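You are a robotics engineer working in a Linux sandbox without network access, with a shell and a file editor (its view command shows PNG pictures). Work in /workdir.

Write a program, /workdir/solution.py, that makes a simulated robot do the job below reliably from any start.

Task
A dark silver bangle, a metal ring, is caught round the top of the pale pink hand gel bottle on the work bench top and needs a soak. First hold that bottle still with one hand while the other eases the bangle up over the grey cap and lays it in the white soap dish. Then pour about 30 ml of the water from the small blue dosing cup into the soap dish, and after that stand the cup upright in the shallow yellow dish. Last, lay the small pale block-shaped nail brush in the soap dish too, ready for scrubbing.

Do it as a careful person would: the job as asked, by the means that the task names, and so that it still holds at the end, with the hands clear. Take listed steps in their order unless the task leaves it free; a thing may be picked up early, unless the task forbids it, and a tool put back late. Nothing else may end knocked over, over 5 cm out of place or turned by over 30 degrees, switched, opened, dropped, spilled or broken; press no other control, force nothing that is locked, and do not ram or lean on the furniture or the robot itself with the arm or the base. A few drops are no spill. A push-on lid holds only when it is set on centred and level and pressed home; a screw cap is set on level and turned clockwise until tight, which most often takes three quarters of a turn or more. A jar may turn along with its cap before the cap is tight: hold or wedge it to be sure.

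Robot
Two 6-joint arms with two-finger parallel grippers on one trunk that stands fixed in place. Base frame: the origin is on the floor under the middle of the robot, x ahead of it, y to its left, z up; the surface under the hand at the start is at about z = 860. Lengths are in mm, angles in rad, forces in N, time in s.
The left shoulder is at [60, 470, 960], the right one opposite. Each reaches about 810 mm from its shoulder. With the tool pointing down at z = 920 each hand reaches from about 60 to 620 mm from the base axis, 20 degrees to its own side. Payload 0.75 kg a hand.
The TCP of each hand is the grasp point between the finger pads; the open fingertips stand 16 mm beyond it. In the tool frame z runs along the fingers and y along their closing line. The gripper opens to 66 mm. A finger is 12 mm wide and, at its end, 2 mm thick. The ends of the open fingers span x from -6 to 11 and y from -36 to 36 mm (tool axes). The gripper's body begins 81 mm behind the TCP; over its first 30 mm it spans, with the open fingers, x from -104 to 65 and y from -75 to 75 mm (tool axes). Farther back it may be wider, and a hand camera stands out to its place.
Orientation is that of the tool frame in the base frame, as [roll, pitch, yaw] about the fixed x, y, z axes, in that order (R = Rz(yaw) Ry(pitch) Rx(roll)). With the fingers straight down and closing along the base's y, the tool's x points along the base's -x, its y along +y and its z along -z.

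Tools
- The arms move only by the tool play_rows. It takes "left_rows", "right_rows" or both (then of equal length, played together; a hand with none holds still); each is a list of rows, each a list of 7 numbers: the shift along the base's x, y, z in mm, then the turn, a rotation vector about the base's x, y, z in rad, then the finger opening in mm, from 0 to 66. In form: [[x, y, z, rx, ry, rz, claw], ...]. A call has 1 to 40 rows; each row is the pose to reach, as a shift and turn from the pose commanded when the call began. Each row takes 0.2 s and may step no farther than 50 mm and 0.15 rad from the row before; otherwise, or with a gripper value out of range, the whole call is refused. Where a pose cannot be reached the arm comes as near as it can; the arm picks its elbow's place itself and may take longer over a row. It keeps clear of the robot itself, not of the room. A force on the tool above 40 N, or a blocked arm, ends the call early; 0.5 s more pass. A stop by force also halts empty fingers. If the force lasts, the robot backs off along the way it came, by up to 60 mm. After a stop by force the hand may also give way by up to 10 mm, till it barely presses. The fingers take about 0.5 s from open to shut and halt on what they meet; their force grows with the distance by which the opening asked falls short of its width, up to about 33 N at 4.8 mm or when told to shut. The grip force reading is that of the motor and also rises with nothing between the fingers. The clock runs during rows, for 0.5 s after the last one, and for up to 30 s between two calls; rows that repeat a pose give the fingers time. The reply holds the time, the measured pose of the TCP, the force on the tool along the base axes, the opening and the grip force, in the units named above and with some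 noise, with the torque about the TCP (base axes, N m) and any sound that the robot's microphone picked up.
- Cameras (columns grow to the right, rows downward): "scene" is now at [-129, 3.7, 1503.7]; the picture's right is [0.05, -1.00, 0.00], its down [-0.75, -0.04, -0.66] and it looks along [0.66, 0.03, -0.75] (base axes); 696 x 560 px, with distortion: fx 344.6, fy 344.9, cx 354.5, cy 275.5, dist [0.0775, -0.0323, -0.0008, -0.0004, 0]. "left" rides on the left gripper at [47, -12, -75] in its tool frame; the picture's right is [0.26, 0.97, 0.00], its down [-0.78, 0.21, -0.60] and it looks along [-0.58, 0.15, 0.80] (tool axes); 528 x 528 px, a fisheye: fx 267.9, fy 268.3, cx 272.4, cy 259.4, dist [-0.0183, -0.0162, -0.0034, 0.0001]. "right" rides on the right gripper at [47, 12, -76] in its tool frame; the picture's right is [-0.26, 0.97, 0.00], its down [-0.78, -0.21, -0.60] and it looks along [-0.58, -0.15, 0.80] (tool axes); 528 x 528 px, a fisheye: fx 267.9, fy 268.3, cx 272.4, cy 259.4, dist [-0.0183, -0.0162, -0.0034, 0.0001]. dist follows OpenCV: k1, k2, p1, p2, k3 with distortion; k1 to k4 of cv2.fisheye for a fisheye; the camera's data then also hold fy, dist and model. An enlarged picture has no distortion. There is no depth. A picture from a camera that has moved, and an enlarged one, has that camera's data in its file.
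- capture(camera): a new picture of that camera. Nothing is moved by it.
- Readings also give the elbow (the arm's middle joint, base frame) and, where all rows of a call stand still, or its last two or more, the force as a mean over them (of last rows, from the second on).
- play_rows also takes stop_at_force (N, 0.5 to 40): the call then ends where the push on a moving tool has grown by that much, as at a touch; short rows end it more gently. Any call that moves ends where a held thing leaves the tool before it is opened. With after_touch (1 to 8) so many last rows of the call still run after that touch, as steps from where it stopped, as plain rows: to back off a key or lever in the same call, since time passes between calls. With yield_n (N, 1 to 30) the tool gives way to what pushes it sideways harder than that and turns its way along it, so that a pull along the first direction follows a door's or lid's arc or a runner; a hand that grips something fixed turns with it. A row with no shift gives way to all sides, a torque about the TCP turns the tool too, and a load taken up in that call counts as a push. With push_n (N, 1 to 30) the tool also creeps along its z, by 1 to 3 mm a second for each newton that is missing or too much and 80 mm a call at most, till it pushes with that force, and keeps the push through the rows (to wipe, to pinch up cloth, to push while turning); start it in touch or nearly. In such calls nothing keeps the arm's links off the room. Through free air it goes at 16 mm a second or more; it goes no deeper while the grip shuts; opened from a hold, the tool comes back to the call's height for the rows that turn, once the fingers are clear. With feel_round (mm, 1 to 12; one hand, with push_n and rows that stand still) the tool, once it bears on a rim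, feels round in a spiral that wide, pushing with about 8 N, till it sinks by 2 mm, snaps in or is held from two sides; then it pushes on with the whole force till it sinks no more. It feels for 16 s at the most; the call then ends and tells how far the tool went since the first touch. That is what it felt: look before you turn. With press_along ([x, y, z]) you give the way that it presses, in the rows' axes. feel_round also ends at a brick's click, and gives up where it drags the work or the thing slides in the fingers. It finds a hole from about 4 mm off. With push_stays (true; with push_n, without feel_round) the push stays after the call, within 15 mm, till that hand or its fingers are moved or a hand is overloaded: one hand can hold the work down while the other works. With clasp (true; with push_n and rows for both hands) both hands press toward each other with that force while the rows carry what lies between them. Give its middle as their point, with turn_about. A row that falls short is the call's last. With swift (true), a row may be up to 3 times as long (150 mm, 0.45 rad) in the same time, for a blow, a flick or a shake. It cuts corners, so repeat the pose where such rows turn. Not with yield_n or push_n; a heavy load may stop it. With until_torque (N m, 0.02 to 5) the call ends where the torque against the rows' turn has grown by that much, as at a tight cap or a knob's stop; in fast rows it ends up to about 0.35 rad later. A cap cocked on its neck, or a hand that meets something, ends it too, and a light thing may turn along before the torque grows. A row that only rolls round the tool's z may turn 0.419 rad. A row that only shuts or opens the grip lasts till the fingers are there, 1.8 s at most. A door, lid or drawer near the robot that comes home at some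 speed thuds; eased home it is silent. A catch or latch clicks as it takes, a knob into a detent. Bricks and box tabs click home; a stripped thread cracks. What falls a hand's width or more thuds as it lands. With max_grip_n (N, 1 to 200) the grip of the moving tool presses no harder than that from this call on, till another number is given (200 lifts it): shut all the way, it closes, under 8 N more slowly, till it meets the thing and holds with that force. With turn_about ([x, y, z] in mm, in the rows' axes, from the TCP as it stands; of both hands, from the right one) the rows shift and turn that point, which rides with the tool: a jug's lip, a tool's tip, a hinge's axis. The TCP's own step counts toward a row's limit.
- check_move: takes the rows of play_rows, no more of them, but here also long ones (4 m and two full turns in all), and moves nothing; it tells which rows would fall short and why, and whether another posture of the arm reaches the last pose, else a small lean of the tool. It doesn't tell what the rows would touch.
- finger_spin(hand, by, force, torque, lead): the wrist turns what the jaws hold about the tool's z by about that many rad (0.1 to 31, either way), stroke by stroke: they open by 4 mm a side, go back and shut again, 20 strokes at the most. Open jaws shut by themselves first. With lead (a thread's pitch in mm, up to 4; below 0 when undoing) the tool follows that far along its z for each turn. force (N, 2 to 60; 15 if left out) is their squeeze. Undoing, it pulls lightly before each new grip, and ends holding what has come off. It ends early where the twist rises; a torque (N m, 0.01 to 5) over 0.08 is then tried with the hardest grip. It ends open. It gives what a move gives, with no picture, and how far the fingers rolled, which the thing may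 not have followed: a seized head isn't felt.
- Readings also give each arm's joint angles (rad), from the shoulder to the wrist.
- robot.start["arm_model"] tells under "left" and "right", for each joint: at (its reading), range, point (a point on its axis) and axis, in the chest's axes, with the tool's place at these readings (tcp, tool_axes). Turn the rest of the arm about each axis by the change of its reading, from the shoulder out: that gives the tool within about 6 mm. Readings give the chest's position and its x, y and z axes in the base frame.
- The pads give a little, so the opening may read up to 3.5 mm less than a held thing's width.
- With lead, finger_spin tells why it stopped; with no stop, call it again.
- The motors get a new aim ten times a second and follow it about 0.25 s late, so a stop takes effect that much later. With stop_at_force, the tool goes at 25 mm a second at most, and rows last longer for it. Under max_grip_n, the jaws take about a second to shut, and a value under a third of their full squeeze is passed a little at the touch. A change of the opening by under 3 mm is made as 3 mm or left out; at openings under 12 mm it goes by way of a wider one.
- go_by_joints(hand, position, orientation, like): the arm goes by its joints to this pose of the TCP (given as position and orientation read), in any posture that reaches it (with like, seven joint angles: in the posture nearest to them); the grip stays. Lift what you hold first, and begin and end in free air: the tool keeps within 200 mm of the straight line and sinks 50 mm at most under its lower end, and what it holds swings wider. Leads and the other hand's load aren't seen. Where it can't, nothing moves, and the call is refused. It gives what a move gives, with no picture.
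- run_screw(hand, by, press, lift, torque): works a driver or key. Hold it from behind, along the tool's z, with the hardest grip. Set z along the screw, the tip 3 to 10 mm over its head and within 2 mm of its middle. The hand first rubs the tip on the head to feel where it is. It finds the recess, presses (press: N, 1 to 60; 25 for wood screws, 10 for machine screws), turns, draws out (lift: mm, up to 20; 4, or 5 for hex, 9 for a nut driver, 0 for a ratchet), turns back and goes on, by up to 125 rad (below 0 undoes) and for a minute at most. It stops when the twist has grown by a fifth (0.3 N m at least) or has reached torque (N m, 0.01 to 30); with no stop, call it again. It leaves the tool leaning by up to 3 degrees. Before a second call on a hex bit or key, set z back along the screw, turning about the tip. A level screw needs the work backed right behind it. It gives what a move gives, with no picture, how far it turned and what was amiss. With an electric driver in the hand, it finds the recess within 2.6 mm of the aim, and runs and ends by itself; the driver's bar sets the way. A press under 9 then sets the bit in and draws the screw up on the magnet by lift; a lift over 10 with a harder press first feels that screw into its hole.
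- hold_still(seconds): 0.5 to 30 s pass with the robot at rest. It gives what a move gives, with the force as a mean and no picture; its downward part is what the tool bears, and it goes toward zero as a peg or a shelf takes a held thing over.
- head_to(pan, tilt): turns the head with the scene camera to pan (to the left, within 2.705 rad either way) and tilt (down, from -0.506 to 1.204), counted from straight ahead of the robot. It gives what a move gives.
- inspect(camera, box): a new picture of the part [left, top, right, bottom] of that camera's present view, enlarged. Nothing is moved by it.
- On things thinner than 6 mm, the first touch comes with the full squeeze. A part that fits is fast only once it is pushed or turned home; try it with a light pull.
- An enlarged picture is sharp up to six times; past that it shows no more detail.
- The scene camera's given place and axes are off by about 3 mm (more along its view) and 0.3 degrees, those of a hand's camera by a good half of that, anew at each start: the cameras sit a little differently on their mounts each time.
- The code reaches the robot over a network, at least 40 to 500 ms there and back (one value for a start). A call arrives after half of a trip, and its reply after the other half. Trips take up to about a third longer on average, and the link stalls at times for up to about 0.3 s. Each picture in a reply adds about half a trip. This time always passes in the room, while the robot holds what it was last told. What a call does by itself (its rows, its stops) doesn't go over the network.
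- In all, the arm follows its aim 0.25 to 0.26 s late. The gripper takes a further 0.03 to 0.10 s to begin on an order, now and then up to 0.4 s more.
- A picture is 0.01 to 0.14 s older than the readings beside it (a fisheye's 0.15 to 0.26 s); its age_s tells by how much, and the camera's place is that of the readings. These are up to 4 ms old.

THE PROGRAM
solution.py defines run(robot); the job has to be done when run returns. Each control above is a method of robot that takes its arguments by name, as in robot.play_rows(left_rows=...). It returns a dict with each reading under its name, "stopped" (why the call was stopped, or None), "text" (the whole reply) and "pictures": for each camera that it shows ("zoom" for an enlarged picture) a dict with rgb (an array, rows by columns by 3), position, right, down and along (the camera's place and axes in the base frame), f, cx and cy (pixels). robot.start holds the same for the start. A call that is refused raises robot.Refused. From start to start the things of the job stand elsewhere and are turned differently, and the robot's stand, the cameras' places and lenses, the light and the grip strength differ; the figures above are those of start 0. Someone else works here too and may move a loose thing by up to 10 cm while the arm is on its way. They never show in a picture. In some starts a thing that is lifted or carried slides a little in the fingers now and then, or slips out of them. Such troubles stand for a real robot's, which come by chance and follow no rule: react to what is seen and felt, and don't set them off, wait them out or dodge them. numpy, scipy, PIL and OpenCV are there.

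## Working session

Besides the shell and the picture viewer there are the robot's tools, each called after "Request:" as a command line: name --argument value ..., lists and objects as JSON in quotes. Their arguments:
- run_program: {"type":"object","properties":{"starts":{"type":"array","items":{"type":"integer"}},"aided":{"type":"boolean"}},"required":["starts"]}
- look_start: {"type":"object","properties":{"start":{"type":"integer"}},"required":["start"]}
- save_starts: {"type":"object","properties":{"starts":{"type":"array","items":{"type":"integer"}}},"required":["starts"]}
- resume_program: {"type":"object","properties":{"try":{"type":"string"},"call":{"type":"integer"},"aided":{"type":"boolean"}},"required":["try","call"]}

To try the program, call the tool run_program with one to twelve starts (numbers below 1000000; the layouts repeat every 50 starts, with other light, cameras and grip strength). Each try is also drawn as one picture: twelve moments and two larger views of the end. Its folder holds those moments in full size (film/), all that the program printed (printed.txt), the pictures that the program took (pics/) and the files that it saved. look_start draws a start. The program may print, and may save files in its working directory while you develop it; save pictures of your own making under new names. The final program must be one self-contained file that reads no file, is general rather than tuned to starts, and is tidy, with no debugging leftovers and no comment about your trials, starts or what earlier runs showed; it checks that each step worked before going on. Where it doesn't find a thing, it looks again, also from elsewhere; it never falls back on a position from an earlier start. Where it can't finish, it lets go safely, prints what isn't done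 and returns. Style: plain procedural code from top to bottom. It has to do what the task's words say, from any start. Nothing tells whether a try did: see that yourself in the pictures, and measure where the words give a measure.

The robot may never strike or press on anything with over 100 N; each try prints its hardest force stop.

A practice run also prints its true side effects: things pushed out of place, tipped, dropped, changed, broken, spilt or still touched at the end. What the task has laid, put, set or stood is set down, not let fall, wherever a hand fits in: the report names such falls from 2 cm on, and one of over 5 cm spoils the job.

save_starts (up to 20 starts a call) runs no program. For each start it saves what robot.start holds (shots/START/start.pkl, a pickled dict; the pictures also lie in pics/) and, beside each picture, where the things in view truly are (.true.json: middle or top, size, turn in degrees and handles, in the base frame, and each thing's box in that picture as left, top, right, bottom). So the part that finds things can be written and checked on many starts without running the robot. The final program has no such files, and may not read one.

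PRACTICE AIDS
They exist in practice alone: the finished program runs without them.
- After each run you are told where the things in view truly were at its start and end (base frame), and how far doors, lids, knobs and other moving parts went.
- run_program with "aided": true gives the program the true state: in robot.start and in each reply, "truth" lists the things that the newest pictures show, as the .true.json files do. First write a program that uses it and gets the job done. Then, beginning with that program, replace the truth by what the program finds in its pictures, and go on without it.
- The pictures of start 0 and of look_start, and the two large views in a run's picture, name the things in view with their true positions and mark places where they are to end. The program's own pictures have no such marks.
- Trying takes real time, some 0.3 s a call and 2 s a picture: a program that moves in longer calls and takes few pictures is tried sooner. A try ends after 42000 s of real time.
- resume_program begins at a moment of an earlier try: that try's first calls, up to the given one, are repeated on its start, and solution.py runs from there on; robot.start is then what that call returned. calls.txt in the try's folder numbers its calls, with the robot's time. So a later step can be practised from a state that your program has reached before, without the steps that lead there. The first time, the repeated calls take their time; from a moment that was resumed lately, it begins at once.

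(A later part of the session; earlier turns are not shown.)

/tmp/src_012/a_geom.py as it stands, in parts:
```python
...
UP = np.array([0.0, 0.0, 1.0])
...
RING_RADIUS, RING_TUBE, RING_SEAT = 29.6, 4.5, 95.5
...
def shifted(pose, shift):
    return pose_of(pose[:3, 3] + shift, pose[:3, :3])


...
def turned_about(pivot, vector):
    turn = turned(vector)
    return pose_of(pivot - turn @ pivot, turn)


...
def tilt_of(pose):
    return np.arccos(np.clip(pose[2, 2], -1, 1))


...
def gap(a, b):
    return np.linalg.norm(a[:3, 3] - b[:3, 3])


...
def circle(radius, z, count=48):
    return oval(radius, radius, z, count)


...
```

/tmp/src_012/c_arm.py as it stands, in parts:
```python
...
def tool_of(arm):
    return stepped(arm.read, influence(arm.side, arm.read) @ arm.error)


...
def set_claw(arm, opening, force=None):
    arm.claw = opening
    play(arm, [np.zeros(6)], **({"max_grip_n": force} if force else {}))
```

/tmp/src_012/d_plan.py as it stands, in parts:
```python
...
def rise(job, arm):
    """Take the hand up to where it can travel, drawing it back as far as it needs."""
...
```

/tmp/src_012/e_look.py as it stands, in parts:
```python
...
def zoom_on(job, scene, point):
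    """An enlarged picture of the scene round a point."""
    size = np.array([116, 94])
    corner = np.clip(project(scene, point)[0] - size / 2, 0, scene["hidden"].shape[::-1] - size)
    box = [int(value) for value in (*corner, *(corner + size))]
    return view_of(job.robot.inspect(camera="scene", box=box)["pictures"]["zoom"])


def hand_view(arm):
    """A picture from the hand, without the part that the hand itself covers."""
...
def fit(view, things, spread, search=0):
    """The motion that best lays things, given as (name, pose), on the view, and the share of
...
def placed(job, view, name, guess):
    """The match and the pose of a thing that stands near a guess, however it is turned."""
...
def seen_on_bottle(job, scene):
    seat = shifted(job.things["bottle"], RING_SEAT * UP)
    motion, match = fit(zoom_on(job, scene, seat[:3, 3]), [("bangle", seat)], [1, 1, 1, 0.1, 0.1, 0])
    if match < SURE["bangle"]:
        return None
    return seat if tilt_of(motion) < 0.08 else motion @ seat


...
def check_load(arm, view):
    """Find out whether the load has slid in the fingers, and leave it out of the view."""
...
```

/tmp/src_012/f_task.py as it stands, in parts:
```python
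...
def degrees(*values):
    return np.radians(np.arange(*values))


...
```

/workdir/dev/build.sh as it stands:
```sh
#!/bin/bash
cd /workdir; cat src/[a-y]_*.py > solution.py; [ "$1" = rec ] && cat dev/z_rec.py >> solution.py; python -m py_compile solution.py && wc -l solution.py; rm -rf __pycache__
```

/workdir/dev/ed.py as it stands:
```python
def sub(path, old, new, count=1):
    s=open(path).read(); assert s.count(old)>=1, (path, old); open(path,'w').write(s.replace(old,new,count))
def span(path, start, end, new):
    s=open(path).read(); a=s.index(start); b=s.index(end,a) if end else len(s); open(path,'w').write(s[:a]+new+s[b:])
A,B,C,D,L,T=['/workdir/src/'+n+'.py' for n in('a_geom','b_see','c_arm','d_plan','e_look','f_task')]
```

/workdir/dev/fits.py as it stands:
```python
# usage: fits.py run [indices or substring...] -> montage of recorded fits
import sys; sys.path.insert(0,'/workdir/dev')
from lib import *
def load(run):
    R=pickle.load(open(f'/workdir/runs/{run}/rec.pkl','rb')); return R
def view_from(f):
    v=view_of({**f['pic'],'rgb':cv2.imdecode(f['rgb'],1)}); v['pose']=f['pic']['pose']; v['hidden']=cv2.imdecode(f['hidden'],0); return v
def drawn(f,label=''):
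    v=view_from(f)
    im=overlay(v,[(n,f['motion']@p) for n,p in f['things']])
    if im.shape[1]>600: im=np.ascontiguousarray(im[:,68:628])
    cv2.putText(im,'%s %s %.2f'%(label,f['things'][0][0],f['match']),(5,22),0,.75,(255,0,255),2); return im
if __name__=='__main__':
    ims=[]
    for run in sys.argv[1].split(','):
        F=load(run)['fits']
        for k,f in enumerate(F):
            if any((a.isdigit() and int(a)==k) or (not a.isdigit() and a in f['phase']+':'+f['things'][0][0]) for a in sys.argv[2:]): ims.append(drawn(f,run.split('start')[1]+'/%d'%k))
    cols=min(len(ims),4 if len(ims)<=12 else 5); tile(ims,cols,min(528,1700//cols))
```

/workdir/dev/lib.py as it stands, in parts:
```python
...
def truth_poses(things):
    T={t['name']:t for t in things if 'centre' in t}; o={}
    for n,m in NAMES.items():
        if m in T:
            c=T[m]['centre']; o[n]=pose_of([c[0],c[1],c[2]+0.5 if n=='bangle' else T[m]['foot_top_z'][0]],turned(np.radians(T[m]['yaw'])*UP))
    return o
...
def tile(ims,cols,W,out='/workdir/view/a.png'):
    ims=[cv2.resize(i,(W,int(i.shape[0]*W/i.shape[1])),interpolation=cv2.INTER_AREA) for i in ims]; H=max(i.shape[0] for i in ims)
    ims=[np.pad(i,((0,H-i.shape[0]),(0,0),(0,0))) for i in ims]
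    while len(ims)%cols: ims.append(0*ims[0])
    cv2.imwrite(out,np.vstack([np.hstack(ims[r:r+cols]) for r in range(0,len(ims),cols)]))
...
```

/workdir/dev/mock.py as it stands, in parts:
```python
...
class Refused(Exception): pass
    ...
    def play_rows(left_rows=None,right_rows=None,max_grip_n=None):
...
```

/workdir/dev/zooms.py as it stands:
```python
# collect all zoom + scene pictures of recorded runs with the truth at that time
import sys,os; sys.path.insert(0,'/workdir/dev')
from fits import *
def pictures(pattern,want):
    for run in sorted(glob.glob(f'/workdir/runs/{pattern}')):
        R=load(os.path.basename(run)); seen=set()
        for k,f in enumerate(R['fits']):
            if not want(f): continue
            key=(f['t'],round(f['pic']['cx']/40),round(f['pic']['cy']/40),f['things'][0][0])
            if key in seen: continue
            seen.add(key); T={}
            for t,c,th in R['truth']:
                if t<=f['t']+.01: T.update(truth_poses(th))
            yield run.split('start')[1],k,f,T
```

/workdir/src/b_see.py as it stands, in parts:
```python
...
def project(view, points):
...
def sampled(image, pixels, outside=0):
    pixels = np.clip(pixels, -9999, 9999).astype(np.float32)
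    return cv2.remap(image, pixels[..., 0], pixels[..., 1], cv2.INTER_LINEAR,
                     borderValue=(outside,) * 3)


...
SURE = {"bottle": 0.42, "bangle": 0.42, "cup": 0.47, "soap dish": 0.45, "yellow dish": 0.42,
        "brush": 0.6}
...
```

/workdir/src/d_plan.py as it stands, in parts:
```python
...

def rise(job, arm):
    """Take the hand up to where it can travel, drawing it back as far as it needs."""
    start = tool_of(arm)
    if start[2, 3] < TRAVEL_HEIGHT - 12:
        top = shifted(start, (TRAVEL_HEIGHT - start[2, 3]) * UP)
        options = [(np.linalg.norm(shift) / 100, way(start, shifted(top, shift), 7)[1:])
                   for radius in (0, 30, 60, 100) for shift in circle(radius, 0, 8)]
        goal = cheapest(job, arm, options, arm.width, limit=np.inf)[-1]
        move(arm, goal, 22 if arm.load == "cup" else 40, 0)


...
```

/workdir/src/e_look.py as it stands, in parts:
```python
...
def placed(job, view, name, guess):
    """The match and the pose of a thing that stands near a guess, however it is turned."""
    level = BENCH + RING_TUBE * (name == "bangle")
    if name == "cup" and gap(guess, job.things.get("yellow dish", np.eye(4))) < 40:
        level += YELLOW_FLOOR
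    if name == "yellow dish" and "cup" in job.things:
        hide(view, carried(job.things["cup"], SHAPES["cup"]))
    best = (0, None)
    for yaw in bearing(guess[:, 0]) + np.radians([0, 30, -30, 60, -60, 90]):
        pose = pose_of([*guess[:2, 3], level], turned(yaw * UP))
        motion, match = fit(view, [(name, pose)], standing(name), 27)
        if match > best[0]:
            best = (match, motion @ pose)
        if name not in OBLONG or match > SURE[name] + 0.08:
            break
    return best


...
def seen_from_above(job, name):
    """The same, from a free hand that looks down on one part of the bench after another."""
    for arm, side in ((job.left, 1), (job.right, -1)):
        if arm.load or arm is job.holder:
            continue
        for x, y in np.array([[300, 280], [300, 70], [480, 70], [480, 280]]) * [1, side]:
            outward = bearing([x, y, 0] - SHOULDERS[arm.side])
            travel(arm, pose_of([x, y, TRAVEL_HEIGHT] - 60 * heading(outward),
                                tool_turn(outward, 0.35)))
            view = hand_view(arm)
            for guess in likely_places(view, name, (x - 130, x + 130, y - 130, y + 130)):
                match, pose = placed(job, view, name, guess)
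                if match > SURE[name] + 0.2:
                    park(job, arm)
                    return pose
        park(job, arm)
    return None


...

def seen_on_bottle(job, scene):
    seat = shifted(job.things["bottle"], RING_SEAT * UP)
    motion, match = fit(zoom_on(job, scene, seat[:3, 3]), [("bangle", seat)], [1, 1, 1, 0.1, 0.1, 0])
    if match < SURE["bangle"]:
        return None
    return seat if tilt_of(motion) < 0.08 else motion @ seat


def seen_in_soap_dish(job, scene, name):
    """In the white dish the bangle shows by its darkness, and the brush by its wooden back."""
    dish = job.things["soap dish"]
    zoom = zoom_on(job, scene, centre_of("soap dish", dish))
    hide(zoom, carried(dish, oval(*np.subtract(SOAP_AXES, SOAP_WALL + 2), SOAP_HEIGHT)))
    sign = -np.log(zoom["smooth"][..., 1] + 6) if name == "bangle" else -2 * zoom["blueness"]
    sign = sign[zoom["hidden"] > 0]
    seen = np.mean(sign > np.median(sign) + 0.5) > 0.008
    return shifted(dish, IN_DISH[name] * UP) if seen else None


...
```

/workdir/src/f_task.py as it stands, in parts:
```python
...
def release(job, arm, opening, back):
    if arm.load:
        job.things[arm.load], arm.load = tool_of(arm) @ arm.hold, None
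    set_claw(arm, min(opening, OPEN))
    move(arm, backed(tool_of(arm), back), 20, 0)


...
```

```bash
cd /workdir && export OMP_NUM_THREADS=1 OPENBLAS_NUM_THREADS=1 && awk '$1>186' runs/013_start209/log.txt | grep -v "survey" | grep -v "placed" | cut -c1-185 | head -60
```

```text
187.8 #99 move lay_brush/take_brush r to [ 308.8 -101.1   52.7] miss(tool) [-0.3  3.5 -0.4] 0.6deg w 42.8 F [2.1 2.4 4.9]
187.8 #100 FIT 58 lay_brush/take_brush/look brush match 0.10 d [-1.3 18.9  5.9] rot [-0.1 -0.1  0.4] search 21
187.8 #100 PRINT Setback: the right hand does not see the brush where it was
189.4 #101 CLAW step_back/release r 54.8 None -> 54.8 grip 0.1
190.8 #102 move step_back/release r to [ 306.6 -104.1   96.6] miss(tool) [ 0.4 -1.6 -1.5] 0.2deg w 54.8 F [-0.3  0.1 -9. ]
198.8 #107 THINGS {'bottle': [450, -202, 0], 'soap dish': [430, -60, 0], 'yellow dish': [324, 124, 0], 'brush': [377, -143, 0], 'bangle': [430, -60, 12], 'cup': [321, 127, 3]}
198.8 #110 THINGS {'bottle': [450, -202, 0], 'soap dish': [429, -62, 0], 'yellow dish': [324, 124, 0], 'brush': [377, -143, 0], 'bangle': [430, -60, 12], 'cup': [321, 127, 3]}
198.8 #110 plan lay_brush/take_brush r width 24 az -19 lean 36
198.8 #110 plan lay_brush/take_brush/lookout r cost 1.5 az -19 lean 36 reach 532
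211.4 #111 move lay_brush/take_brush/travel r to [ 319.3 -294.1  249.6] miss(tool) [-0.4  1.4  1.5] 0.7deg w 41.6 F [-8.3 -9.1 -8.1]
215.4 #112 move lay_brush/take_brush/travel r to [ 337.1 -106.6  200. ] miss(tool) [-4.5 -0.1  6.1] 1.3deg w 41.6 F [ -7.9 -13.6  -5.3]
215.4 #112 move lay_brush/take_brush/travel r to [ 337.1 -106.6  200. ] miss(tool) [-4.5 -0.1  6.1] 1.3deg w 41.6 F [ -7.9 -13.6  -5.3]
215.4 #113 FIT 76 lay_brush/take_brush/look brush match 0.98 d [-3.1  1.4 -3. ] rot [ 0.8  1.1 -0.5] search 40
215.4 #113    err r [ 6.9 -5.8  0.6] [-2.1 -0.7  1.8] joints [-0.2  0.   0.   1.8  0.8  2.1] cart [ 4.3 -1.5 -1.4]
219.0 #114 move lay_brush/take_brush r to [ 365.3 -138.4   51.9] miss(tool) [ 2.8  4.3 -0.7] 0.4deg w 41.6 F [1.2 3.9 5.7]
219.0 #115 FIT 77 lay_brush/take_brush/look brush match 0.91 d [-1.3 -2.5 -3.6] rot [-3.7 -1.4 -1.4] search 23
219.0 #115    err r [ 8.9 -1.9  5.1] [-1.6 -0.4  2.6] joints [-0.4 -0.1 -0.1  2.6  0.8  1.3] cart [ 5.1 -1.4 -0.4]
221.2 #116 move lay_brush/take_brush r to [ 365.3 -138.4   16.9] miss(tool) [-0.2  0.7 -1. ] 0.3deg w 41.6 F [1.1 1.4 4.6]
222.9 #117 CLAW lay_brush/take_brush/take/grip r 0.0 15 -> 23.3 grip 14.2
224.3 #118 move lay_brush/take_brush r to [ 365.1 -138.3   48.4] miss(tool) [ 1.  -0.4  1.2] 0.3deg w 23.3 F [ 0.2  0.4 -9.3]
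224.3 #118 INJECT drop brush at [ 366.7 -138.6   48.1]
229.3 #122 PRINT Setback: the brush has slipped out of the fingers
230.4 #123 CLAW step_back/release r 12.0 None -> 12.0 grip 0.1
231.8 #124 move step_back/release r to [ 341.7 -129.4   87.5] miss(tool) [-2.1  1.4  1.1] 0.4deg w 12.0 F [ 0.8  0.  -8.6]
241.0 #129 INDISH brush False
241.0 #130 THINGS {'bottle': [450, -202, 0], 'soap dish': [429, -62, 0], 'yellow dish': [324, 124, 0], 'bangle': [430, -60, 12], 'cup': [321, 127, 3], 'brush': [380, -142, 0]}
241.0 #133 INDISH brush False
241.0 #134 THINGS {'bottle': [450, -202, 0], 'soap dish': [429, -62, 0], 'yellow dish': [324, 124, 0], 'bangle': [430, -60, 12], 'cup': [321, 127, 3], 'brush': [380, -142, 0]}
241.0 #134 plan lay_brush/take_brush r width 24 az -9 lean 36
241.0 #134 plan lay_brush/take_brush/lookout r cost 0.7 az -9 lean 36 reach 478
250.7 #135 move lay_brush/take_brush/travel r to [ 293.3 -143.1  200. ] miss(tool) [ 4.3 -0.   3.4] 1.5deg w 42.0 F [ -4.7 -14.8  -7.1]
250.7 #136 FIT 88 lay_brush/take_brush/look brush match 0.97 d [-3.9  3.2  2.8] rot [ 1.2  1.2 -0.3] search 30
250.7 #136    err r [11.2 -6.4  1.1] [-1.9 -1.1  1.7] joints [-0.5 -0.  -0.1  2.8  0.9  1.3] cart [ 6.5 -2.  -3.2]
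253.9 #137 move lay_brush/take_brush r to [ 353.1 -138.6   49.5] miss(tool) [-0.4 -4.   0.3] 0.4deg w 42.0 F [-0.1  3.5  6.2]
253.9 #138 FIT 89 lay_brush/take_brush/look brush match 0.94 d [ 0.5 -1.  -2.6] rot [ 0.2 -1.3 -0. ] search 22
253.9 #138    err r [10.6 -1.4  4.8] [-2.2 -0.6  2.9] joints [-0.5 -0.1 -0.1  2.9  0.8  1.4] cart [ 6.3 -1.2 -0.8]
256.3 #139 move lay_brush/take_brush r to [ 373.6 -142.    21.3] miss(tool) [ 0.1  0.  -0.4] 0.2deg w 42.2 F [ -9.8 -12.4   5.6]
258.1 #140 CLAW lay_brush/take_brush/take/grip r 0.0 15 -> 23.3 grip 13.4
260.5 #141 STOPPED stopped in row 6 (right hand): the held thing left the tool; the commanded pose is now the measured one
260.5 #141 PRINT Setback: the brush has slipped out of the fingers
261.6 #142 CLAW step_back/release r 12.0 None -> 12.0 grip 0.1
263.0 #143 move step_back/release r to [ 326.4 -135.5   83.7] miss(tool) [ 5.5 -1.5  8.6] 0.8deg w 12.0 F [ 1.1 -0.4 -9.9]
268.4 #147 INDISH brush False
268.4 #148 THINGS {'bottle': [450, -202, 0], 'soap dish': [429, -62, 0], 'yellow dish': [324, 124, 0], 'bangle': [430, -60, 12], 'cup': [321, 127, 3], 'brush': [367, -138, 0]}
268.4 #151 INDISH brush False
268.4 #152 THINGS {'bottle': [450, -202, 0], 'soap dish': [430, -59, 0], 'yellow dish': [324, 124, 0], 'bangle': [430, -60, 12], 'cup': [321, 127, 3], 'brush': [367, -138, 0]}
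268.4 #152 plan lay_brush/take_brush r width 24 az 9 lean 13
268.4 #152 plan lay_brush/take_brush/lookout r cost 1.3 az 9 lean 13 reach 508
277.8 #153 move lay_brush/take_brush/travel r to [ 330.1 -308.8  247.3] miss(tool) [-1.   0.5  0.4] 1.2deg w 42.0 F [-8.6 -8.4 -6.1]
281.8 #154 move lay_brush/take_brush/travel r to [ 359.9 -137.7  200. ] miss(tool) [-1.1  0.5  5.1] 1.6deg w 42.0 F [ -9.1 -12.6  -5.5]
281.8 #154 move lay_brush/take_brush/travel r to [ 359.9 -137.7  200. ] miss(tool) [-1.1  0.5  5.1] 1.6deg w 42.0 F [ -9.1 -12.6  -5.5]
281.8 #155 FIT 100 lay_brush/take_brush/look brush match 0.97 d [ 4.4 -3.7  4.3] rot [-1.5 -0.9 -0.6] search 30
281.8 #155    err r [ 7.4 -5.9 -2.8] [-1.7  0.1  2. ] joints [-0.6 -0.  -0.   2.7  1.   1.4] cart [ 5.4 -0.1 -3.8]
284.9 #156 move lay_brush/take_brush r to [ 359.9 -137.7   54.1] miss(tool) [-0.9  4.2 -0.4] 0.4deg w 42.0 F [1.3 1.4 5.7]
284.9 #157 FIT 101 lay_brush/take_brush/look brush match 0.98 d [ 0.9 -0.8 -3.5] rot [-0.3  0.3 -0.3] search 21
284.9 #157    err r [ 5.9 -3.5  0.4] [-1.7  0.1  3.3] joints [-0.6 -0.1 -0.   2.8  1.   1.4] cart [ 4.2  0.6 -1.1]
287.2 #158 move lay_brush/take_brush r to [ 359.9 -137.7   19.1] miss(tool) [-0.4  1.1 -0.3] 0.2deg w 42.0 F [1.4 1.5 6. ]
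289.0 #159 CLAW lay_brush/take_brush/take/grip r 0.0 15 -> 23.3 grip 13.7
290.9 #160 move lay_brush/take_brush r to [ 359.9 -137.7   54.1] miss(tool) [-1.7 -3.6 -0.7] 0.3deg w 23.3 F [ -0.3   0.1 -10.4]
290.9 #161 HOLD 102 lay_brush/take_brush brush matches 0.44>0.93 d [ 1.   1.9 -1.4] rot [2.8 3.1 1.3] w 23.3
```

```bash
cd /workdir && export OMP_NUM_THREADS=1 OPENBLAS_NUM_THREADS=1 && awk '$1>290.8' runs/013_start209/log.txt | grep -v "survey" | grep -v "placed" | cut -c1-185 | head -12; grep -h STOPPED runs/01[0-3]_*/log.txt | cut -c1-150; grep -n -i "slip\|left the tool\|thud" runs/013_start209/calls.txt | head; python dev/fits.py 013_start209 89 101 102; python - <<'E'
import pickle
for s in ('209','210'):
    F=pickle.load(open(f'/workdir/runs/013_start{s}/rec.pkl','rb'))['fits']
    print(s,[(k,round(f['t']),f['phase'].split('/')[-2][5:],round(f['match'],2)) for k,f in enumerate(F) if f['things'][0][0]=='brush' and f['t']>(293 if s=='209' else 195)][:40:3])
E
```

```text
290.9 #160 move lay_brush/take_brush r to [ 359.9 -137.7   54.1] miss(tool) [-1.7 -3.6 -0.7] 0.3deg w 23.3 F [ -0.3   0.1 -10.4]
290.9 #161 HOLD 102 lay_brush/take_brush brush matches 0.44>0.93 d [ 1.   1.9 -1.4] rot [2.8 3.1 1.3] w 23.3
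290.9 #161 plan lay_brush/lay_in_soap_dish/rise r cost 0.6 az 9 lean 13 reach 483
293.9 #162 STOPPED stopped in row 7 (right hand): the held thing left the tool; the commanded pose is now the measured one
293.9 #162 PRINT Setback: the brush has slipped out of the fingers
301.6 #166 INDISH brush False
301.6 #169 THINGS {'bottle': [450, -202, 0], 'soap dish': [430, -59, 0], 'yellow dish': [324, 124, 0], 'bangle': [430, -60, 12], 'cup': [321, 127, 3]}
301.6 #172 INDISH brush False
385.0 #193 PRINT Setback: the brush is not found
385.0 #193 PRINT Not done: laying the brush in the soap dish
118.4 #67 STOPPED stopped in row 4 (left hand): the force on the tool passed its limit at 40 N (the readings are from after the stop); the commanded p
260.5 #141 STOPPED stopped in row 6 (right hand): the held thing left the tool; the commanded pose is now the measured one
293.9 #162 STOPPED stopped in row 7 (right hand): the held thing left the tool; the commanded pose is now the measured one
209 [(107, 302, 'from_head', np.float64(0.37)), (110, 302, 'from_head', np.float64(0.22)), (113, 302, 'from_head', np.float64(0.36)), (116, 302, 'from_head', np.float64(0.21)), (119, 302, 'from_head', np.float64(0.34)), (122, 302, 'from_head', np.float64(0.34)), (129, 302, 'from_head', np.float64(0.37)), (132, 302, 'from_head', np.float64(0.22)), (135, 302, 'from_head', np.float64(0.36)), (138, 302, 'from_head', np.float64(0.23)), (141, 302, 'from_head', np.float64(0.32)), (144, 302, 'from_head', np.float64(0.32)), (147, 325, 'from_above', np.float64(0.62)), (150, 325, 'from_above', np.float64(0.53))]
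210 [(61, 200, 'from_head', np.float64(0.37)), (64, 200, 'from_head', np.float64(0.22)), (67, 200, 'from_head', np.float64(0.35)), (70, 200, 'from_head', np.float64(0.22)), (73, 200, 'from_head', np.float64(0.38)), (76, 200, 'from_head', np.float64(0.25)), (83, 200, 'from_head', np.float64(0.38)), (86, 200, 'from_head', np.float64(0.22)), (89, 200, 'from_head', np.float64(0.36)), (92, 200, 'from_head', np.float64(0.22)), (95, 200, 'from_head', np.float64(0.37)), (98, 200, 'from_head', np.float64(0.26)), (101, 223, 'from_above', np.float64(0.51)), (104, 223, 'from_above', np.float64(0.42))]
```

View /workdir/view/a.png

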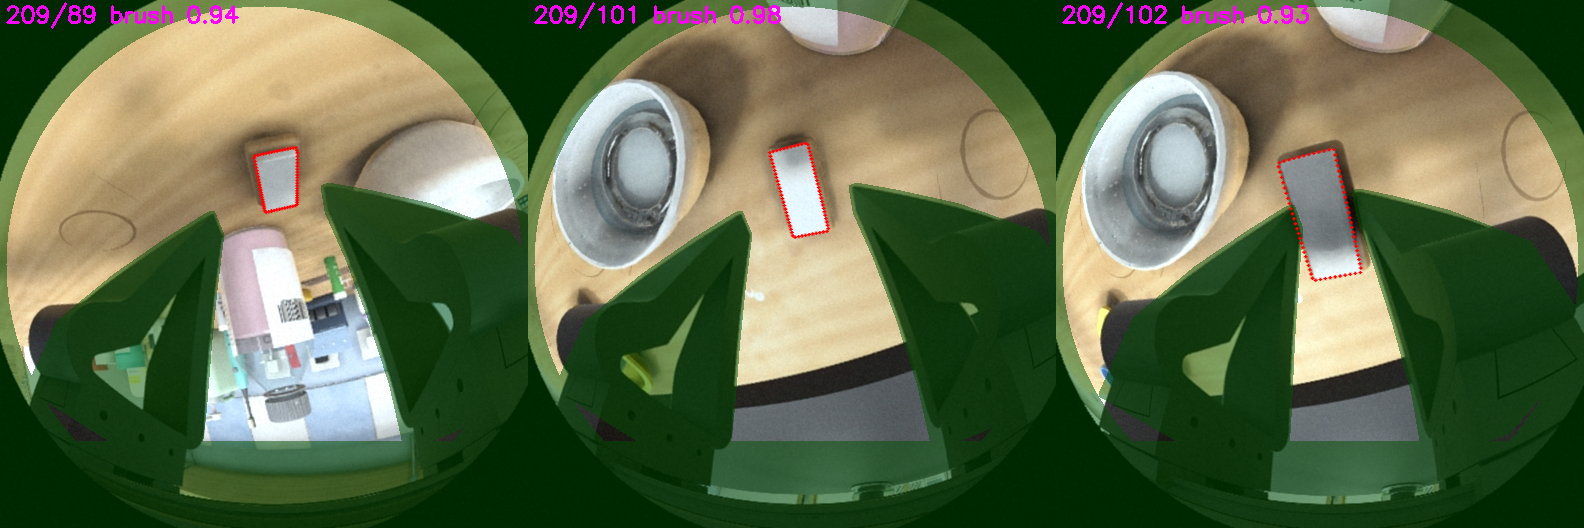

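```bash
cd /workdir && export OMP_NUM_THREADS=1 OPENBLAS_NUM_THREADS=1 && grep -h "HOLD" runs/013_start209/log.txt | cut -c1-150 | head -12; grep -h "HOLD.*brush" runs/01[123]_*/log.txt | grep -v kept | grep lay_in | cut -c1-150; cat > /tmp/ub.py <<'E'
import sys; sys.path.insert(0,'/workdir/dev')
from zooms import *
ims=[]
for s,P,t0 in (('209',[318,-128,866],294),('210',[306,19,866],196)):
    F=load('013_start'+s)['fits']; seen=set(); n=0
    for k,f in enumerate(F):
        if f['t']<t0 or f['t']>t0+95: continue
        key=(f['t'],round(f['pic']['cx']),round(f['pic']['cy']))
        if key in seen: continue
        seen.add(key); v=view_from(f); u,w=project(v,P)[0]; H,W=v['hidden'].shape
        if not(30<u<W-30 and 30<w<H-30): continue
        r=int(np.linalg.norm(project(v,np.add(P,[0,55,0]))[0]-[u,w])); im=cv2.getRectSubPix(v['rgb'][:,:,::-1].copy(),(2*r,2*r),(u,w)); im=cv2.resize(im,(400,400),interpolation=cv2.INTER_CUBIC)
        cv2.putText(im,'%s/%d r%d'%(s,k,r),(5,22),0,.7,(255,0,255),2); ims.append(im); print(s,k,f['phase'],f['pic']['f'])
tile(ims[:8],4,400)
E
python /tmp/ub.py; ls runs/013_start210/pics | sed -n '45,70p' | tr '\n' ' '
```

```text
 56.3 #31 HOLD 12 soak_bangle/lay_in_soap_dish/look bangle matches 0.55>0.71 d [-1.   0.   1.5] rot [ 1.  -0.4 -0.1] w 9.2
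 59.9 #33 HOLD 14 soak_bangle/lay_in_soap_dish/look bangle matches 0.45>0.80 d [ 0.1 -1.7  1.9] rot [ 3.9  4.  -1.2] w 9.2
 64.5 #35 HOLD 16 soak_bangle/lay_in_soap_dish/look bangle matches 0.70>0.71 kept w 9.2
110.7 #64 HOLD 34 pour_water/take_cup cup matches 0.48>0.78 d [0.3 0.1 2.2] rot [-0.4  1.4 -1.7] w 47.2
117.6 #67 HOLD 35 pour_water/pour/look cup matches 0.83>0.83 kept w 47.2
121.4 #69 HOLD 37 pour_water/pour/look cup matches 0.78>0.79 kept w 47.2
153.0 #80 HOLD 40 stand_cup/look cup matches 0.81>0.83 kept w 47.0
157.3 #82 HOLD 42 stand_cup/look cup matches 0.73>0.77 kept w 47.0
290.9 #161 HOLD 102 lay_brush/take_brush brush matches 0.44>0.93 d [ 1.   1.9 -1.4] rot [2.8 3.1 1.3] w 23.3
249.6 #118 HOLD 65 lay_brush/lay_in_soap_dish/look brush matches 0.57 0.83 0.83 0.83 d [-0.6 -0.   0.9] rot [ 0.7 -4.  -0. ] w 23.2
189.4 #101 HOLD 55 lay_brush/lay_in_soap_dish/look brush matches 0.42>0.87 d [ 1.7 -0.4  2.7] rot [ 0.4 -4.2 -0.5] w 23.2
193.0 #103 HOLD 57 lay_brush/lay_in_soap_dish/look brush matches 0.78>0.86 d [0.2 0.  1.8] rot [0.1 2.1 0.3] w 23.2
187.5 #106 HOLD 58 lay_brush/lay_in_soap_dish/look brush matches 0.87>0.95 d [0.2 1.1 0.3] rot [-5.4  2.8 -1.2] w 17.2
212.9 #105 HOLD 57 lay_brush/lay_in_soap_dish/look brush matches 0.70>0.97 d [-1.8 -2.5  7.4] rot [18.7 -4.6 -0.5] w 23.2
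216.3 #107 HOLD 59 lay_brush/lay_in_soap_dish/look brush matches 0.80>0.89 d [ 0.6  0.  -1. ] rot [3.3 2.  1.1] w 23.2
212.5 #109 HOLD 58 lay_brush/lay_in_soap_dish/look brush matches 0.70>0.91 d [ 1.1  0.2 -0.1] rot [ 0.4  2.3 -0.1] w 23.3
291.6 #149 HOLD 86 lay_brush/lay_in_soap_dish/look brush matches 0.66>0.88 d [1.4 0.1 1.8] rot [-2.   0.9 -0. ] w 23.2
269.2 #130 HOLD 87 lay_brush/lay_in_soap_dish/look brush matches 0.83>0.92 d [-0.4  0.2  0.8] rot [-5.  -4.3 -0.9] w 23.3
240.6 #122 HOLD 77 lay_brush/lay_in_soap_dish/look brush matches 0.51>0.92 d [-0.2 -0.4  3.1] rot [3.  6.1 0.7] w 23.2
244.3 #124 HOLD 79 lay_brush/lay_in_soap_dish/look brush matches 0.70>0.80 d [-0.5 -0.2  0.7] rot [ 5.3 -2.5  1.7] w 23.2
249.4 #126 HOLD 81 lay_brush/lay_in_soap_dish/look brush matches 0.82>0.90 d [ 0.8  0.1 -1.9] rot [-6.   4.  -3.1] w 23.2
209 103 step_back/survey/unmoved 328.1
209 126 lay_brush/survey/find/seen_from_head/placed 1967.6
209 147 lay_brush/survey/seen_from_above/placed 267.9
209 159 lay_brush/survey/seen_from_above/placed 267.9
209 165 lay_brush/survey/seen_from_above/placed 267.9
209 189 lay_brush/survey/seen_from_above/placed 267.9
209 213 lay_brush/survey/seen_from_above/placed 267.9
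210 57 step_back/survey/unmoved 292.9
210 101 lay_brush/survey/seen_from_above/placed 267.9
210 107 lay_brush/survey/seen_from_above/placed 267.9
210 113 lay_brush/survey/seen_from_above/placed 267.9
210 125 lay_brush/survey/seen_from_above/placed 267.9
210 131 lay_brush/survey/seen_from_above/placed 267.9
210 155 step_back/survey/unmoved 292.9
059_zoom.json 059_zoom.png 060_scene.json 060_scene.png 061_zoom.json 061_zoom.png 062_zoom.json 062_zoom.png 063_zoom.json 063_zoom.png 064_zoom.json 064_zoom.png 067_left.json 067_left.png 069_left.json 069_left.png 072_left.json 072_left.png 077_left.json 077_left.png 081_left.json 081_left.png 083_left.json 083_left.png 095_scene.json 095_scene.png 
```

View /workdir/view/a.png

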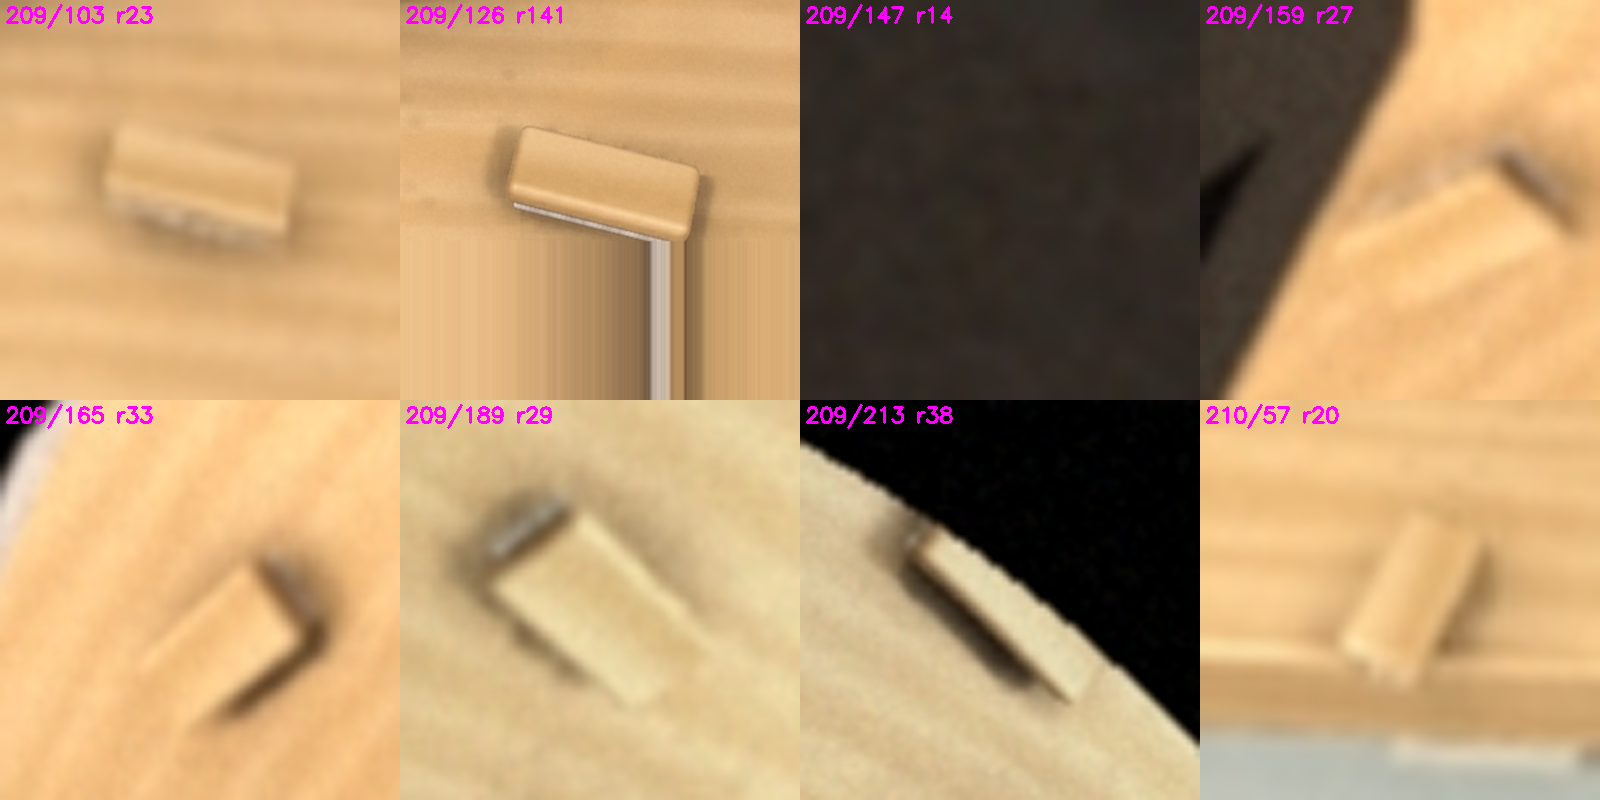

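```bash
cd /workdir && export OMP_NUM_THREADS=1 OPENBLAS_NUM_THREADS=1 && python - <<'E'
import sys; sys.path.insert(0,'/workdir/dev')
from zooms import *
for s in ('226','220','202'):
    R=load('013_start'+s); T=truth_poses(R['truth'][0][2])
    for k,f in enumerate(R['fits']):
        n,p=f['things'][0]
        if 'from_above' in f['phase'] and f['t']<(345 if s!='202' else 200) and n in T and (s=='202' or gap(f['motion']@p,T[n])<35): print(s,k,round(f['t']),n,'%.2f'%f['match'],((f['motion']@p)[:3,3]-T[n][:3,3]).round(),end=' | ')
    print()
E
awk '$1>60 && $1<175' runs/013_start202/log.txt | grep "on_bottle\|PRINT\|plan.*pick\|CLAW\|look " | cut -c1-170
```

```text
226 52 71 soap dish 0.63 [  2. -20.  -0.] | 226 59 71 soap dish 0.63 [  2. -20.  -0.] | 226 102 118 soap dish 0.52 [ -4. -16.  -0.] | 226 103 118 soap dish 0.51 [ -4. -17.  -0.] | 226 104 118 soap dish 0.48 [ -3. -13.   0.] | 226 105 118 soap dish 0.50 [ -1. -24.   0.] | 226 106 118 soap dish 0.44 [  5. -13.   0.] | 226 107 118 soap dish 0.44 [  1. -25.  -0.] | 226 197 219 soap dish 0.63 [  2. -20.   0.] | 226 204 219 soap dish 0.64 [  2. -20.   0.] | 226 247 265 soap dish 0.50 [ -4. -17.  -0.] | 226 248 265 soap dish 0.51 [ -4. -18.  -0.] | 226 249 265 soap dish 0.49 [ -1. -11.   0.] | 226 250 265 soap dish 0.47 [ -1. -24.   0.] | 226 251 265 soap dish 0.40 [ 3. -8.  0.] | 226 252 265 soap dish 0.44 [-15. -18.   0.] | 226 308 334 bottle 0.44 [-15.  -6.   0.] | 226 309 334 bottle 0.45 [31.  3. -0.] | 
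220 20 82 cup 0.64 [-2.  1.  0.] | 220 21 82 cup 0.64 [-2.  1.  0.] | 220 22 82 cup 0.64 [-2.  1.  0.] | 220 23 91 cup 0.95 [-1. -2.  0.] | 220 59 181 brush 0.84 [-2.  9. -0.] | 
202 23 92 bangle 0.14 [-117.  212.  -91.] | 202 24 92 bangle 0.13 [-80. 253. -91.] | 202 25 99 bangle 0.43 [121. 473. -91.] | 202 26 99 bangle 0.37 [103. 400. -91.] | 
 66.0 #34 PRINT Setback: the bangle has slipped out of the fingers
 75.6 #39 FIT 13 step_back/survey/find/seen_on_bottle bangle match 0.23 d [ 2.2 -0.4  2.5] rot [ 0.4 -4.5  0. ] search 0
 75.6 #45 FIT 20 soak_bangle/survey/find/seen_on_bottle bangle match 0.24 d [ 2.2 -0.3  2.4] rot [ 0.5 -4.4 -0.1] search 0
103.7 #57 PRINT Setback: the bangle is not found
103.7 #59 FIT 28 step_back/survey/find/seen_on_bottle bangle match 0.59 d [ 2.6 -1.7  3.1] rot [13.8  5.2  0. ] search 0
103.7 #62 FIT 33 soak_bangle/survey/find/seen_on_bottle bangle match 0.61 d [ 2.7 -1.6  3. ] rot [14.9  6.5  0. ] search 0
115.3 #65 FIT 37 soak_bangle/ease_off_bottle/look front of bangle match 0.79 d [-3.3  3.3 -1.1] rot [-0.7 -1.5  0. ] search 35
119.3 #67 FIT 38 soak_bangle/ease_off_bottle/look front of bangle match 0.60 d [ 3.9 -1.3  0.3] rot [-1.5 -0.7 -0. ] search 22
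122.7 #69 FIT 39 soak_bangle/ease_off_bottle/look front of bangle match 0.59 d [ 1.2 -2.6 -1. ] rot [-0.7 -0.4  0. ] search 18
127.2 #71 CLAW soak_bangle/ease_off_bottle/take/grip l 0.0 25 -> 9.2 grip 24.2
135.3 #75 HOLD 40 soak_bangle/lay_in_soap_dish/look bangle matches 0.65>0.85 d [-1.1 -0.   2.2] rot [-0.6  5.4 -2.2] w 9.2
135.3 #75 FIT 41 soak_bangle/lay_in_soap_dish/look soap dish match 0.97 d [-5.8  2.1  6.1] rot [ 4.2 -2.5 -3.3] search 26
138.9 #77 HOLD 42 soak_bangle/lay_in_soap_dish/look bangle matches 0.88>0.87 kept w 9.2
138.9 #77 FIT 43 soak_bangle/lay_in_soap_dish/look soap dish match 0.84 d [-3.  -0.5  4.4] rot [ 2.6  2.2 -3.2] search 20
145.5 #80 CLAW soak_bangle/lay_in_soap_dish/release l 18.2 None -> 18.2 grip 0.1
148.7 #82 CLAW soak_bangle/let_go_of_bottle/release r 66.0 None -> 66.1 grip 0.0
164.8 #91 FIT 47 soak_bangle/survey/find/seen_on_bottle bangle match 0.12 d [0.3 0.1 0.2] rot [ 2.8 -6.  -0. ] search 0
```

```bash
cd /workdir && sed -n 80,86p runs/013_start227/calls.txt | cut -c1-120; cat > solution.py <<'E'
def run(robot):
    robot.inspect(camera="scene", box=[390, 290, 530, 400])
    robot.capture(camera="left")
    for w in (48, 52, 58.8):
        r = robot.play_rows(left_rows=[[0, 0, 0, 0, 0, 0, w]])
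        robot.inspect(camera="scene", box=[390, 290, 530, 400])
        print(w, r["left_width"], r["left_position"], [(t["centre"], t["tilt"]) for t in r.get("truth", []) if t["name"] == "dosing cup" and "centre" in t])
E
```

```text
80 173.3 s play_rows
81 179.4 s play_rows
82 184.0 s play_rows
83 184.9 s play_rows
84 186.7 s play_rows
85 188.4 s play_rows
86 193.4 s play_rows
```

Request:
resume_program --try "013_start227" --call 82 --aided true

```text
start 227: the program ran to its end; ended at 189 s after 8 calls; force stops 0; side effects: none; picture: runs/014_start227/film.png
truly, at the start (base frame, mm): hand gel bottle middle [390.0, -100.0, 926.0], turned 90.0 degrees; silver bangle middle [390.0, -100.0, 955.0], turned 90.0 degrees; soap dish top [458.0, 6.0, 865.0], turned -11.0 degrees; dosing cup middle [410.0, 304.0, 888.0], turned 57.0 degrees; soap dish middle [458.0, 6.0, 883.0], turned -11.0 degrees; coin dish top [241.0, 178.0, 863.0], turned -162.0 degrees; nail brush middle [309.0, 58.0, 866.0], turned -74.0 degrees; hand gel bottle cap middle [390.0, -100.0, 988.0], turned 90.0 degrees; coin dish middle [241.0, 178.0, 870.0], turned -162.0 degrees; rechargeable battery middle [500.0, -120.0, 885.0], turned 90.0 degrees; measuring jug middle [550.0, 150.0, 932.0], turned -170.0 degrees; rechargeable battery middle [520.0, -70.0, 885.0], turned 90.0 degrees; rechargeable battery middle [520.0, -170.0, 885.0], turned 90.0 degrees; folded glasses middle [510.0, 340.0, 881.0], turned -98.0 degrees; rechargeable battery middle [500.0, -220.0, 885.0], turned 90.0 degrees; rechargeable battery middle [520.0, -270.0, 885.0], turned 90.0 degrees
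truly, at the end (base frame, mm): hand gel bottle middle [391.0, -99.0, 927.0], turned 90.0 degrees; silver bangle middle [457.0, 7.0, 872.0], turned 93.0 degrees; soap dish top [458.0, 6.0, 865.0], turned -11.0 degrees; dosing cup middle [262.0, -122.0, 888.0], turned 2.0 degrees; soap dish middle [458.0, 6.0, 883.0], turned -11.0 degrees; coin dish top [241.0, 178.0, 863.0], turned -162.0 degrees; hand gel bottle cap middle [391.0, -99.0, 989.0], turned 90.0 degrees; rechargeable battery middle [500.0, -120.0, 885.0], turned 90.0 degrees; rechargeable battery middle [500.0, -220.0, 885.0], turned 90.0 degrees; rechargeable battery middle [520.0, -170.0, 885.0], turned 90.0 degrees; rechargeable battery middle [520.0, -70.0, 885.0], turned 90.0 degrees; dental drawer middle [382.0, -50.0, 665.0], slid to 0.0 (shut 0.0, open 350.0); rechargeable battery middle [520.0, -270.0, 885.0], turned 90.0 degrees; coin dish middle [241.0, 178.0, 870.0], turned -162.0 degrees; refill pot middle [530.0, -510.0, 900.0], turned 90.0 degrees; alarm test button middle [553.0, -362.0, 937.0], slid to -0.0 (shut 0.0, open 3.0)
truly, parts that move: alarm test button slides from 0 (shut) to 3 (open) mm: -0 at the start, -0 to -0 on the way, -0 at the end; alarm battery cover turns from 0 (shut) to 165 (open) degrees: 165 at the start, 165 to 165 on the way, 165 at the end; dental drawer slides from 0 (shut) to 350 (open) mm: 0 at the start, 0 to 0 on the way, 0 at the end; ultrasonic start button slides from 0 (shut) to 3 (open) mm: -0 at the start, -0 to -0 on the way, -0 at the end; pegs drawer slides from 0 (shut) to 350 (open) mm: 0 at the start, 0 to 0 on the way, 0 at the end; steriliser button slides from 0 (shut) to 3 (open) mm: -0 at the start, -0 to -0 on the way, -0 at the end
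48 47.8 [251.2, -141.3, 905.0] [([262.0, -122.0, 888.0], 0)]
52 51.8 [251.9, -141.1, 904.9] [([262.0, -122.0, 888.0], 0)]
58.8 58.9 [251.4, -141.1, 904.4] [([262.0, -122.0, 888.0], 0)]
```

```bash
cd /workdir && dev/build.sh rec >/dev/null; ls runs/014_start227/pics/*.png | tail -6; python - <<'E'
import sys,glob; sys.path.insert(0,'/workdir/dev')
from lib import *
f=sorted(glob.glob('/workdir/runs/014_start227/pics/*.png'))[-5:]
tile([cv2.imread(x) for x in f[:3]],3,500)
E
```

```text
runs/014_start227/pics/106_zoom.png
runs/014_start227/pics/107_left.png
runs/014_start227/pics/109_zoom.png
runs/014_start227/pics/111_zoom.png
runs/014_start227/pics/113_zoom.png
```

View /workdir/view/a.png

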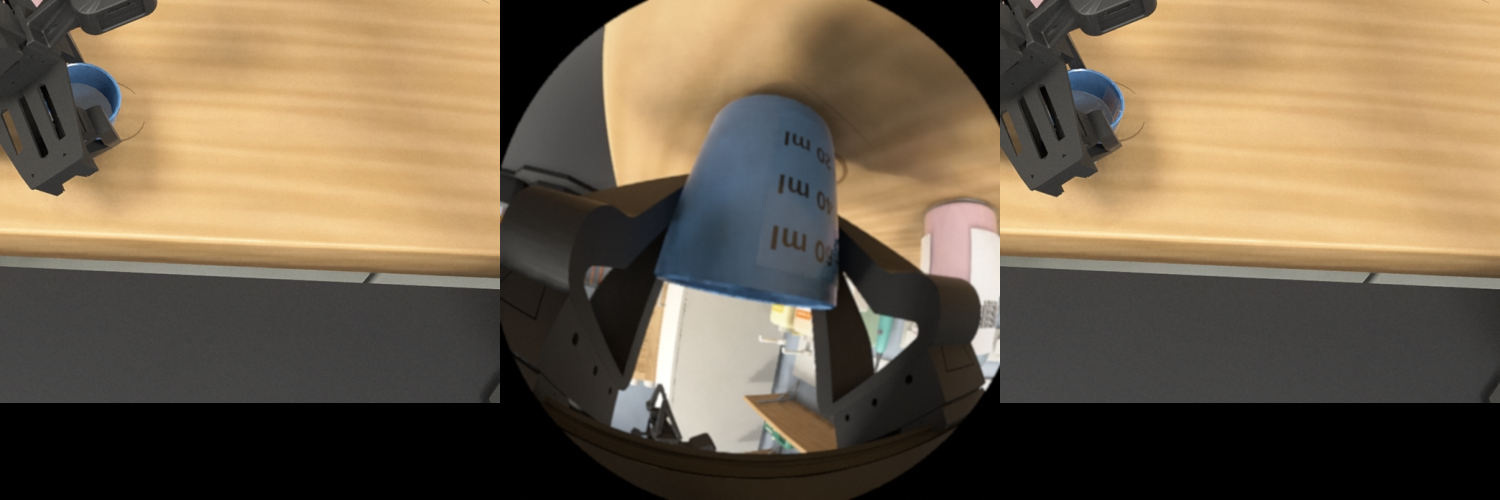

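```bash
cd /workdir && export OMP_NUM_THREADS=1 OPENBLAS_NUM_THREADS=1 && python - <<'E'
import sys; sys.path.insert(0,'dev')
from ed import *
sub(T,'''        job.things[arm.load], arm.load = tool_of(arm) @ arm.hold, None
    set_claw''','''        job.things[arm.load], arm.load = tool_of(arm) @ arm.hold, None
        set_claw(arm, arm.width + 4.5)
    set_claw''')
sub(T,'''        rise(job, arm)
        options = []
        for x, y in''','''        rise(job, arm)
        check_load(arm, hand_view(arm))
        options = []
        for x, y in''')
span(L,"def seen_on_bottle","def seen_in_soap_dish",'''def seen_on_bottle(job, scene):
    """The bangle sits level on the bottle's shoulder or, once it has fallen back, askew."""
    seat = shifted(job.things["bottle"], RING_SEAT * UP)
    zoom, best = zoom_on(job, scene, seat[:3, 3]), (SURE["bangle"], None)
    for tilt in [np.zeros(3), *circle(0.24, 0, 8 * ("bangle" in job.lifted))]:
        guess = turned_about(seat[:3, 3] - 22 * UP, tilt) @ seat
        motion, match = fit(zoom, [("bangle", guess)], [1, 1, 1, 0.1, 0.1, 0])
        if match > best[0]:
            best = (match, seat if tilt_of(motion @ guess) < 0.08 else motion @ guess)
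    return best[1]


''')
sub(L,'''                match, pose = placed(job, view, name, guess)
                if match > SURE[name] + 0.2:
''','''                _, pose = placed(job, view, name, guess)
                if fit(view, [(name, pose)], [10, 10, 10, 0.05, 0.05, 0])[1] > SURE[name] + 0.2:
''')
sub(L,"    best = (0, None)\n    for yaw","    best = (-1, None)\n    for yaw")
E
cat > /tmp/t1.py <<'E'
import sys; sys.path.insert(0,'/workdir/dev')
import lib
from zooms import *
R=load('013_start202')
for k in (13,20,28,33,47,2):
    f=R['fits'][k]; v=view_from(f); lib.zoom_on=lambda *a:v; got=[]; F=fit
    if f['things'][0][0]!='bangle': continue
    def fit_(*a): r=F(*a); got.append(round(r[1],2)); return r
    lib.fit=fit_; seat=f['things'][0][1]
    p=lib.seen_on_bottle(SimpleNamespace(things={'bottle':shifted(seat,-RING_SEAT*UP)},lifted={'bangle'}),None); lib.fit=F
    print(k,np.array(got),None if p is None else (p[:3,3]-seat[:3,3],np.degrees(tilt_of(p)).round()))
import collections; S=collections.defaultdict(list)
for s in ('226','220','209'):
    R=load('013_start'+s); T=truth_poses(R['truth'][0][2]); seen=set()
    for k,f in enumerate(R['fits']):
        n,p=f['things'][0]; key=(f['t'],n,*p[:2,3].round())
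        if 'from_above' in f['phase'] and f['t']<400 and key not in seen:
            seen.add(key); v=view_from(f); _,q=placed(SimpleNamespace(things={}),v,n,p)
            S[n,bool(gap(q,T[n])<35 and s!='209')].append(round(float(fit(v,[(n,q)],[10,10,10,.05,.05,0])[1]),2))
for k,a in S.items(): print(k,sorted(a)[::-1][:8])
E
python /tmp/t1.py
```

```text
13 [0.23 0.62 0.61 0.63 0.64 0.21 0.18 0.19 0.2 ] (array([ 4.09, -2.47,  1.98]), np.float64(19.0))
20 [0.24 0.62 0.63 0.63 0.62 0.2  0.2  0.21 0.19] (array([ 5.43, -2.87,  0.78]), np.float64(18.0))
28 [0.59 0.61 0.58 0.57 0.57 0.2  0.21 0.2  0.34] (array([ 3.78, -2.06,  2.05]), np.float64(15.0))
33 [0.61 0.59 0.61 0.62 0.61 0.2  0.19 0.23 0.37] (array([ 5.45, -2.53,  0.47]), np.float64(16.0))
47 [0.12 0.11 0.12 0.13 0.13 0.12 0.11 0.13 0.12] None
2 [0.57 0.29 0.39 0.37 0.57 0.57 0.57 0.58 0.57] (array([0., 0., 0.]), np.float64(0.0))
('bottle', False) [0.85, 0.83, 0.82, 0.73, 0.59, 0.58, 0.57, 0.55]
('soap dish', False) [0.53, 0.51, 0.47, 0.46, 0.46, 0.46, 0.45, 0.44]
('soap dish', True) [0.92, 0.92, 0.91, 0.91, 0.8, 0.75]
('bottle', True) [0.78, 0.51]
('cup', True) [0.96, 0.75, 0.75, 0.75]
('brush', False) [0.79, 0.65, 0.59, 0.56, 0.55, 0.53, 0.42, 0.42]
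('brush', True) [0.94]
```

```bash
cd /workdir && export OMP_NUM_THREADS=1 OPENBLAS_NUM_THREADS=1 && cat > /tmp/t2.py <<'E'
import sys; sys.path.insert(0,'/workdir/dev')
import lib
from zooms import *
ims=[]
for s,k,P in (('209',103,[318,-128,860]),('210',57,[306,19,860])):
    v=view_from(load('013_start'+s)['fits'][k]); g=np.log(v['smooth'][...,1]+6)
    xs,ys=np.meshgrid(np.arange(620,220,-1.),np.arange(260,-360,-1.),indexing='ij'); px=project(v,np.stack([xs,ys,0*xs+863],-1).reshape(-1,3)).reshape(*xs.shape,2)
    d=g-cv2.medianBlur(np.uint8(np.clip((g-3.5)*120,0,255)),21)/120-3.5
    ims+=[sampled(v['rgb'],px)[:,:,::-1],cv2.cvtColor(np.uint8(np.clip(160+sampled(d.astype(np.float32),px)*500,0,255)),cv2.COLOR_GRAY2BGR)]
tile(ims,2,620)
E
python /tmp/t2.py
```

```text
(no output)
```

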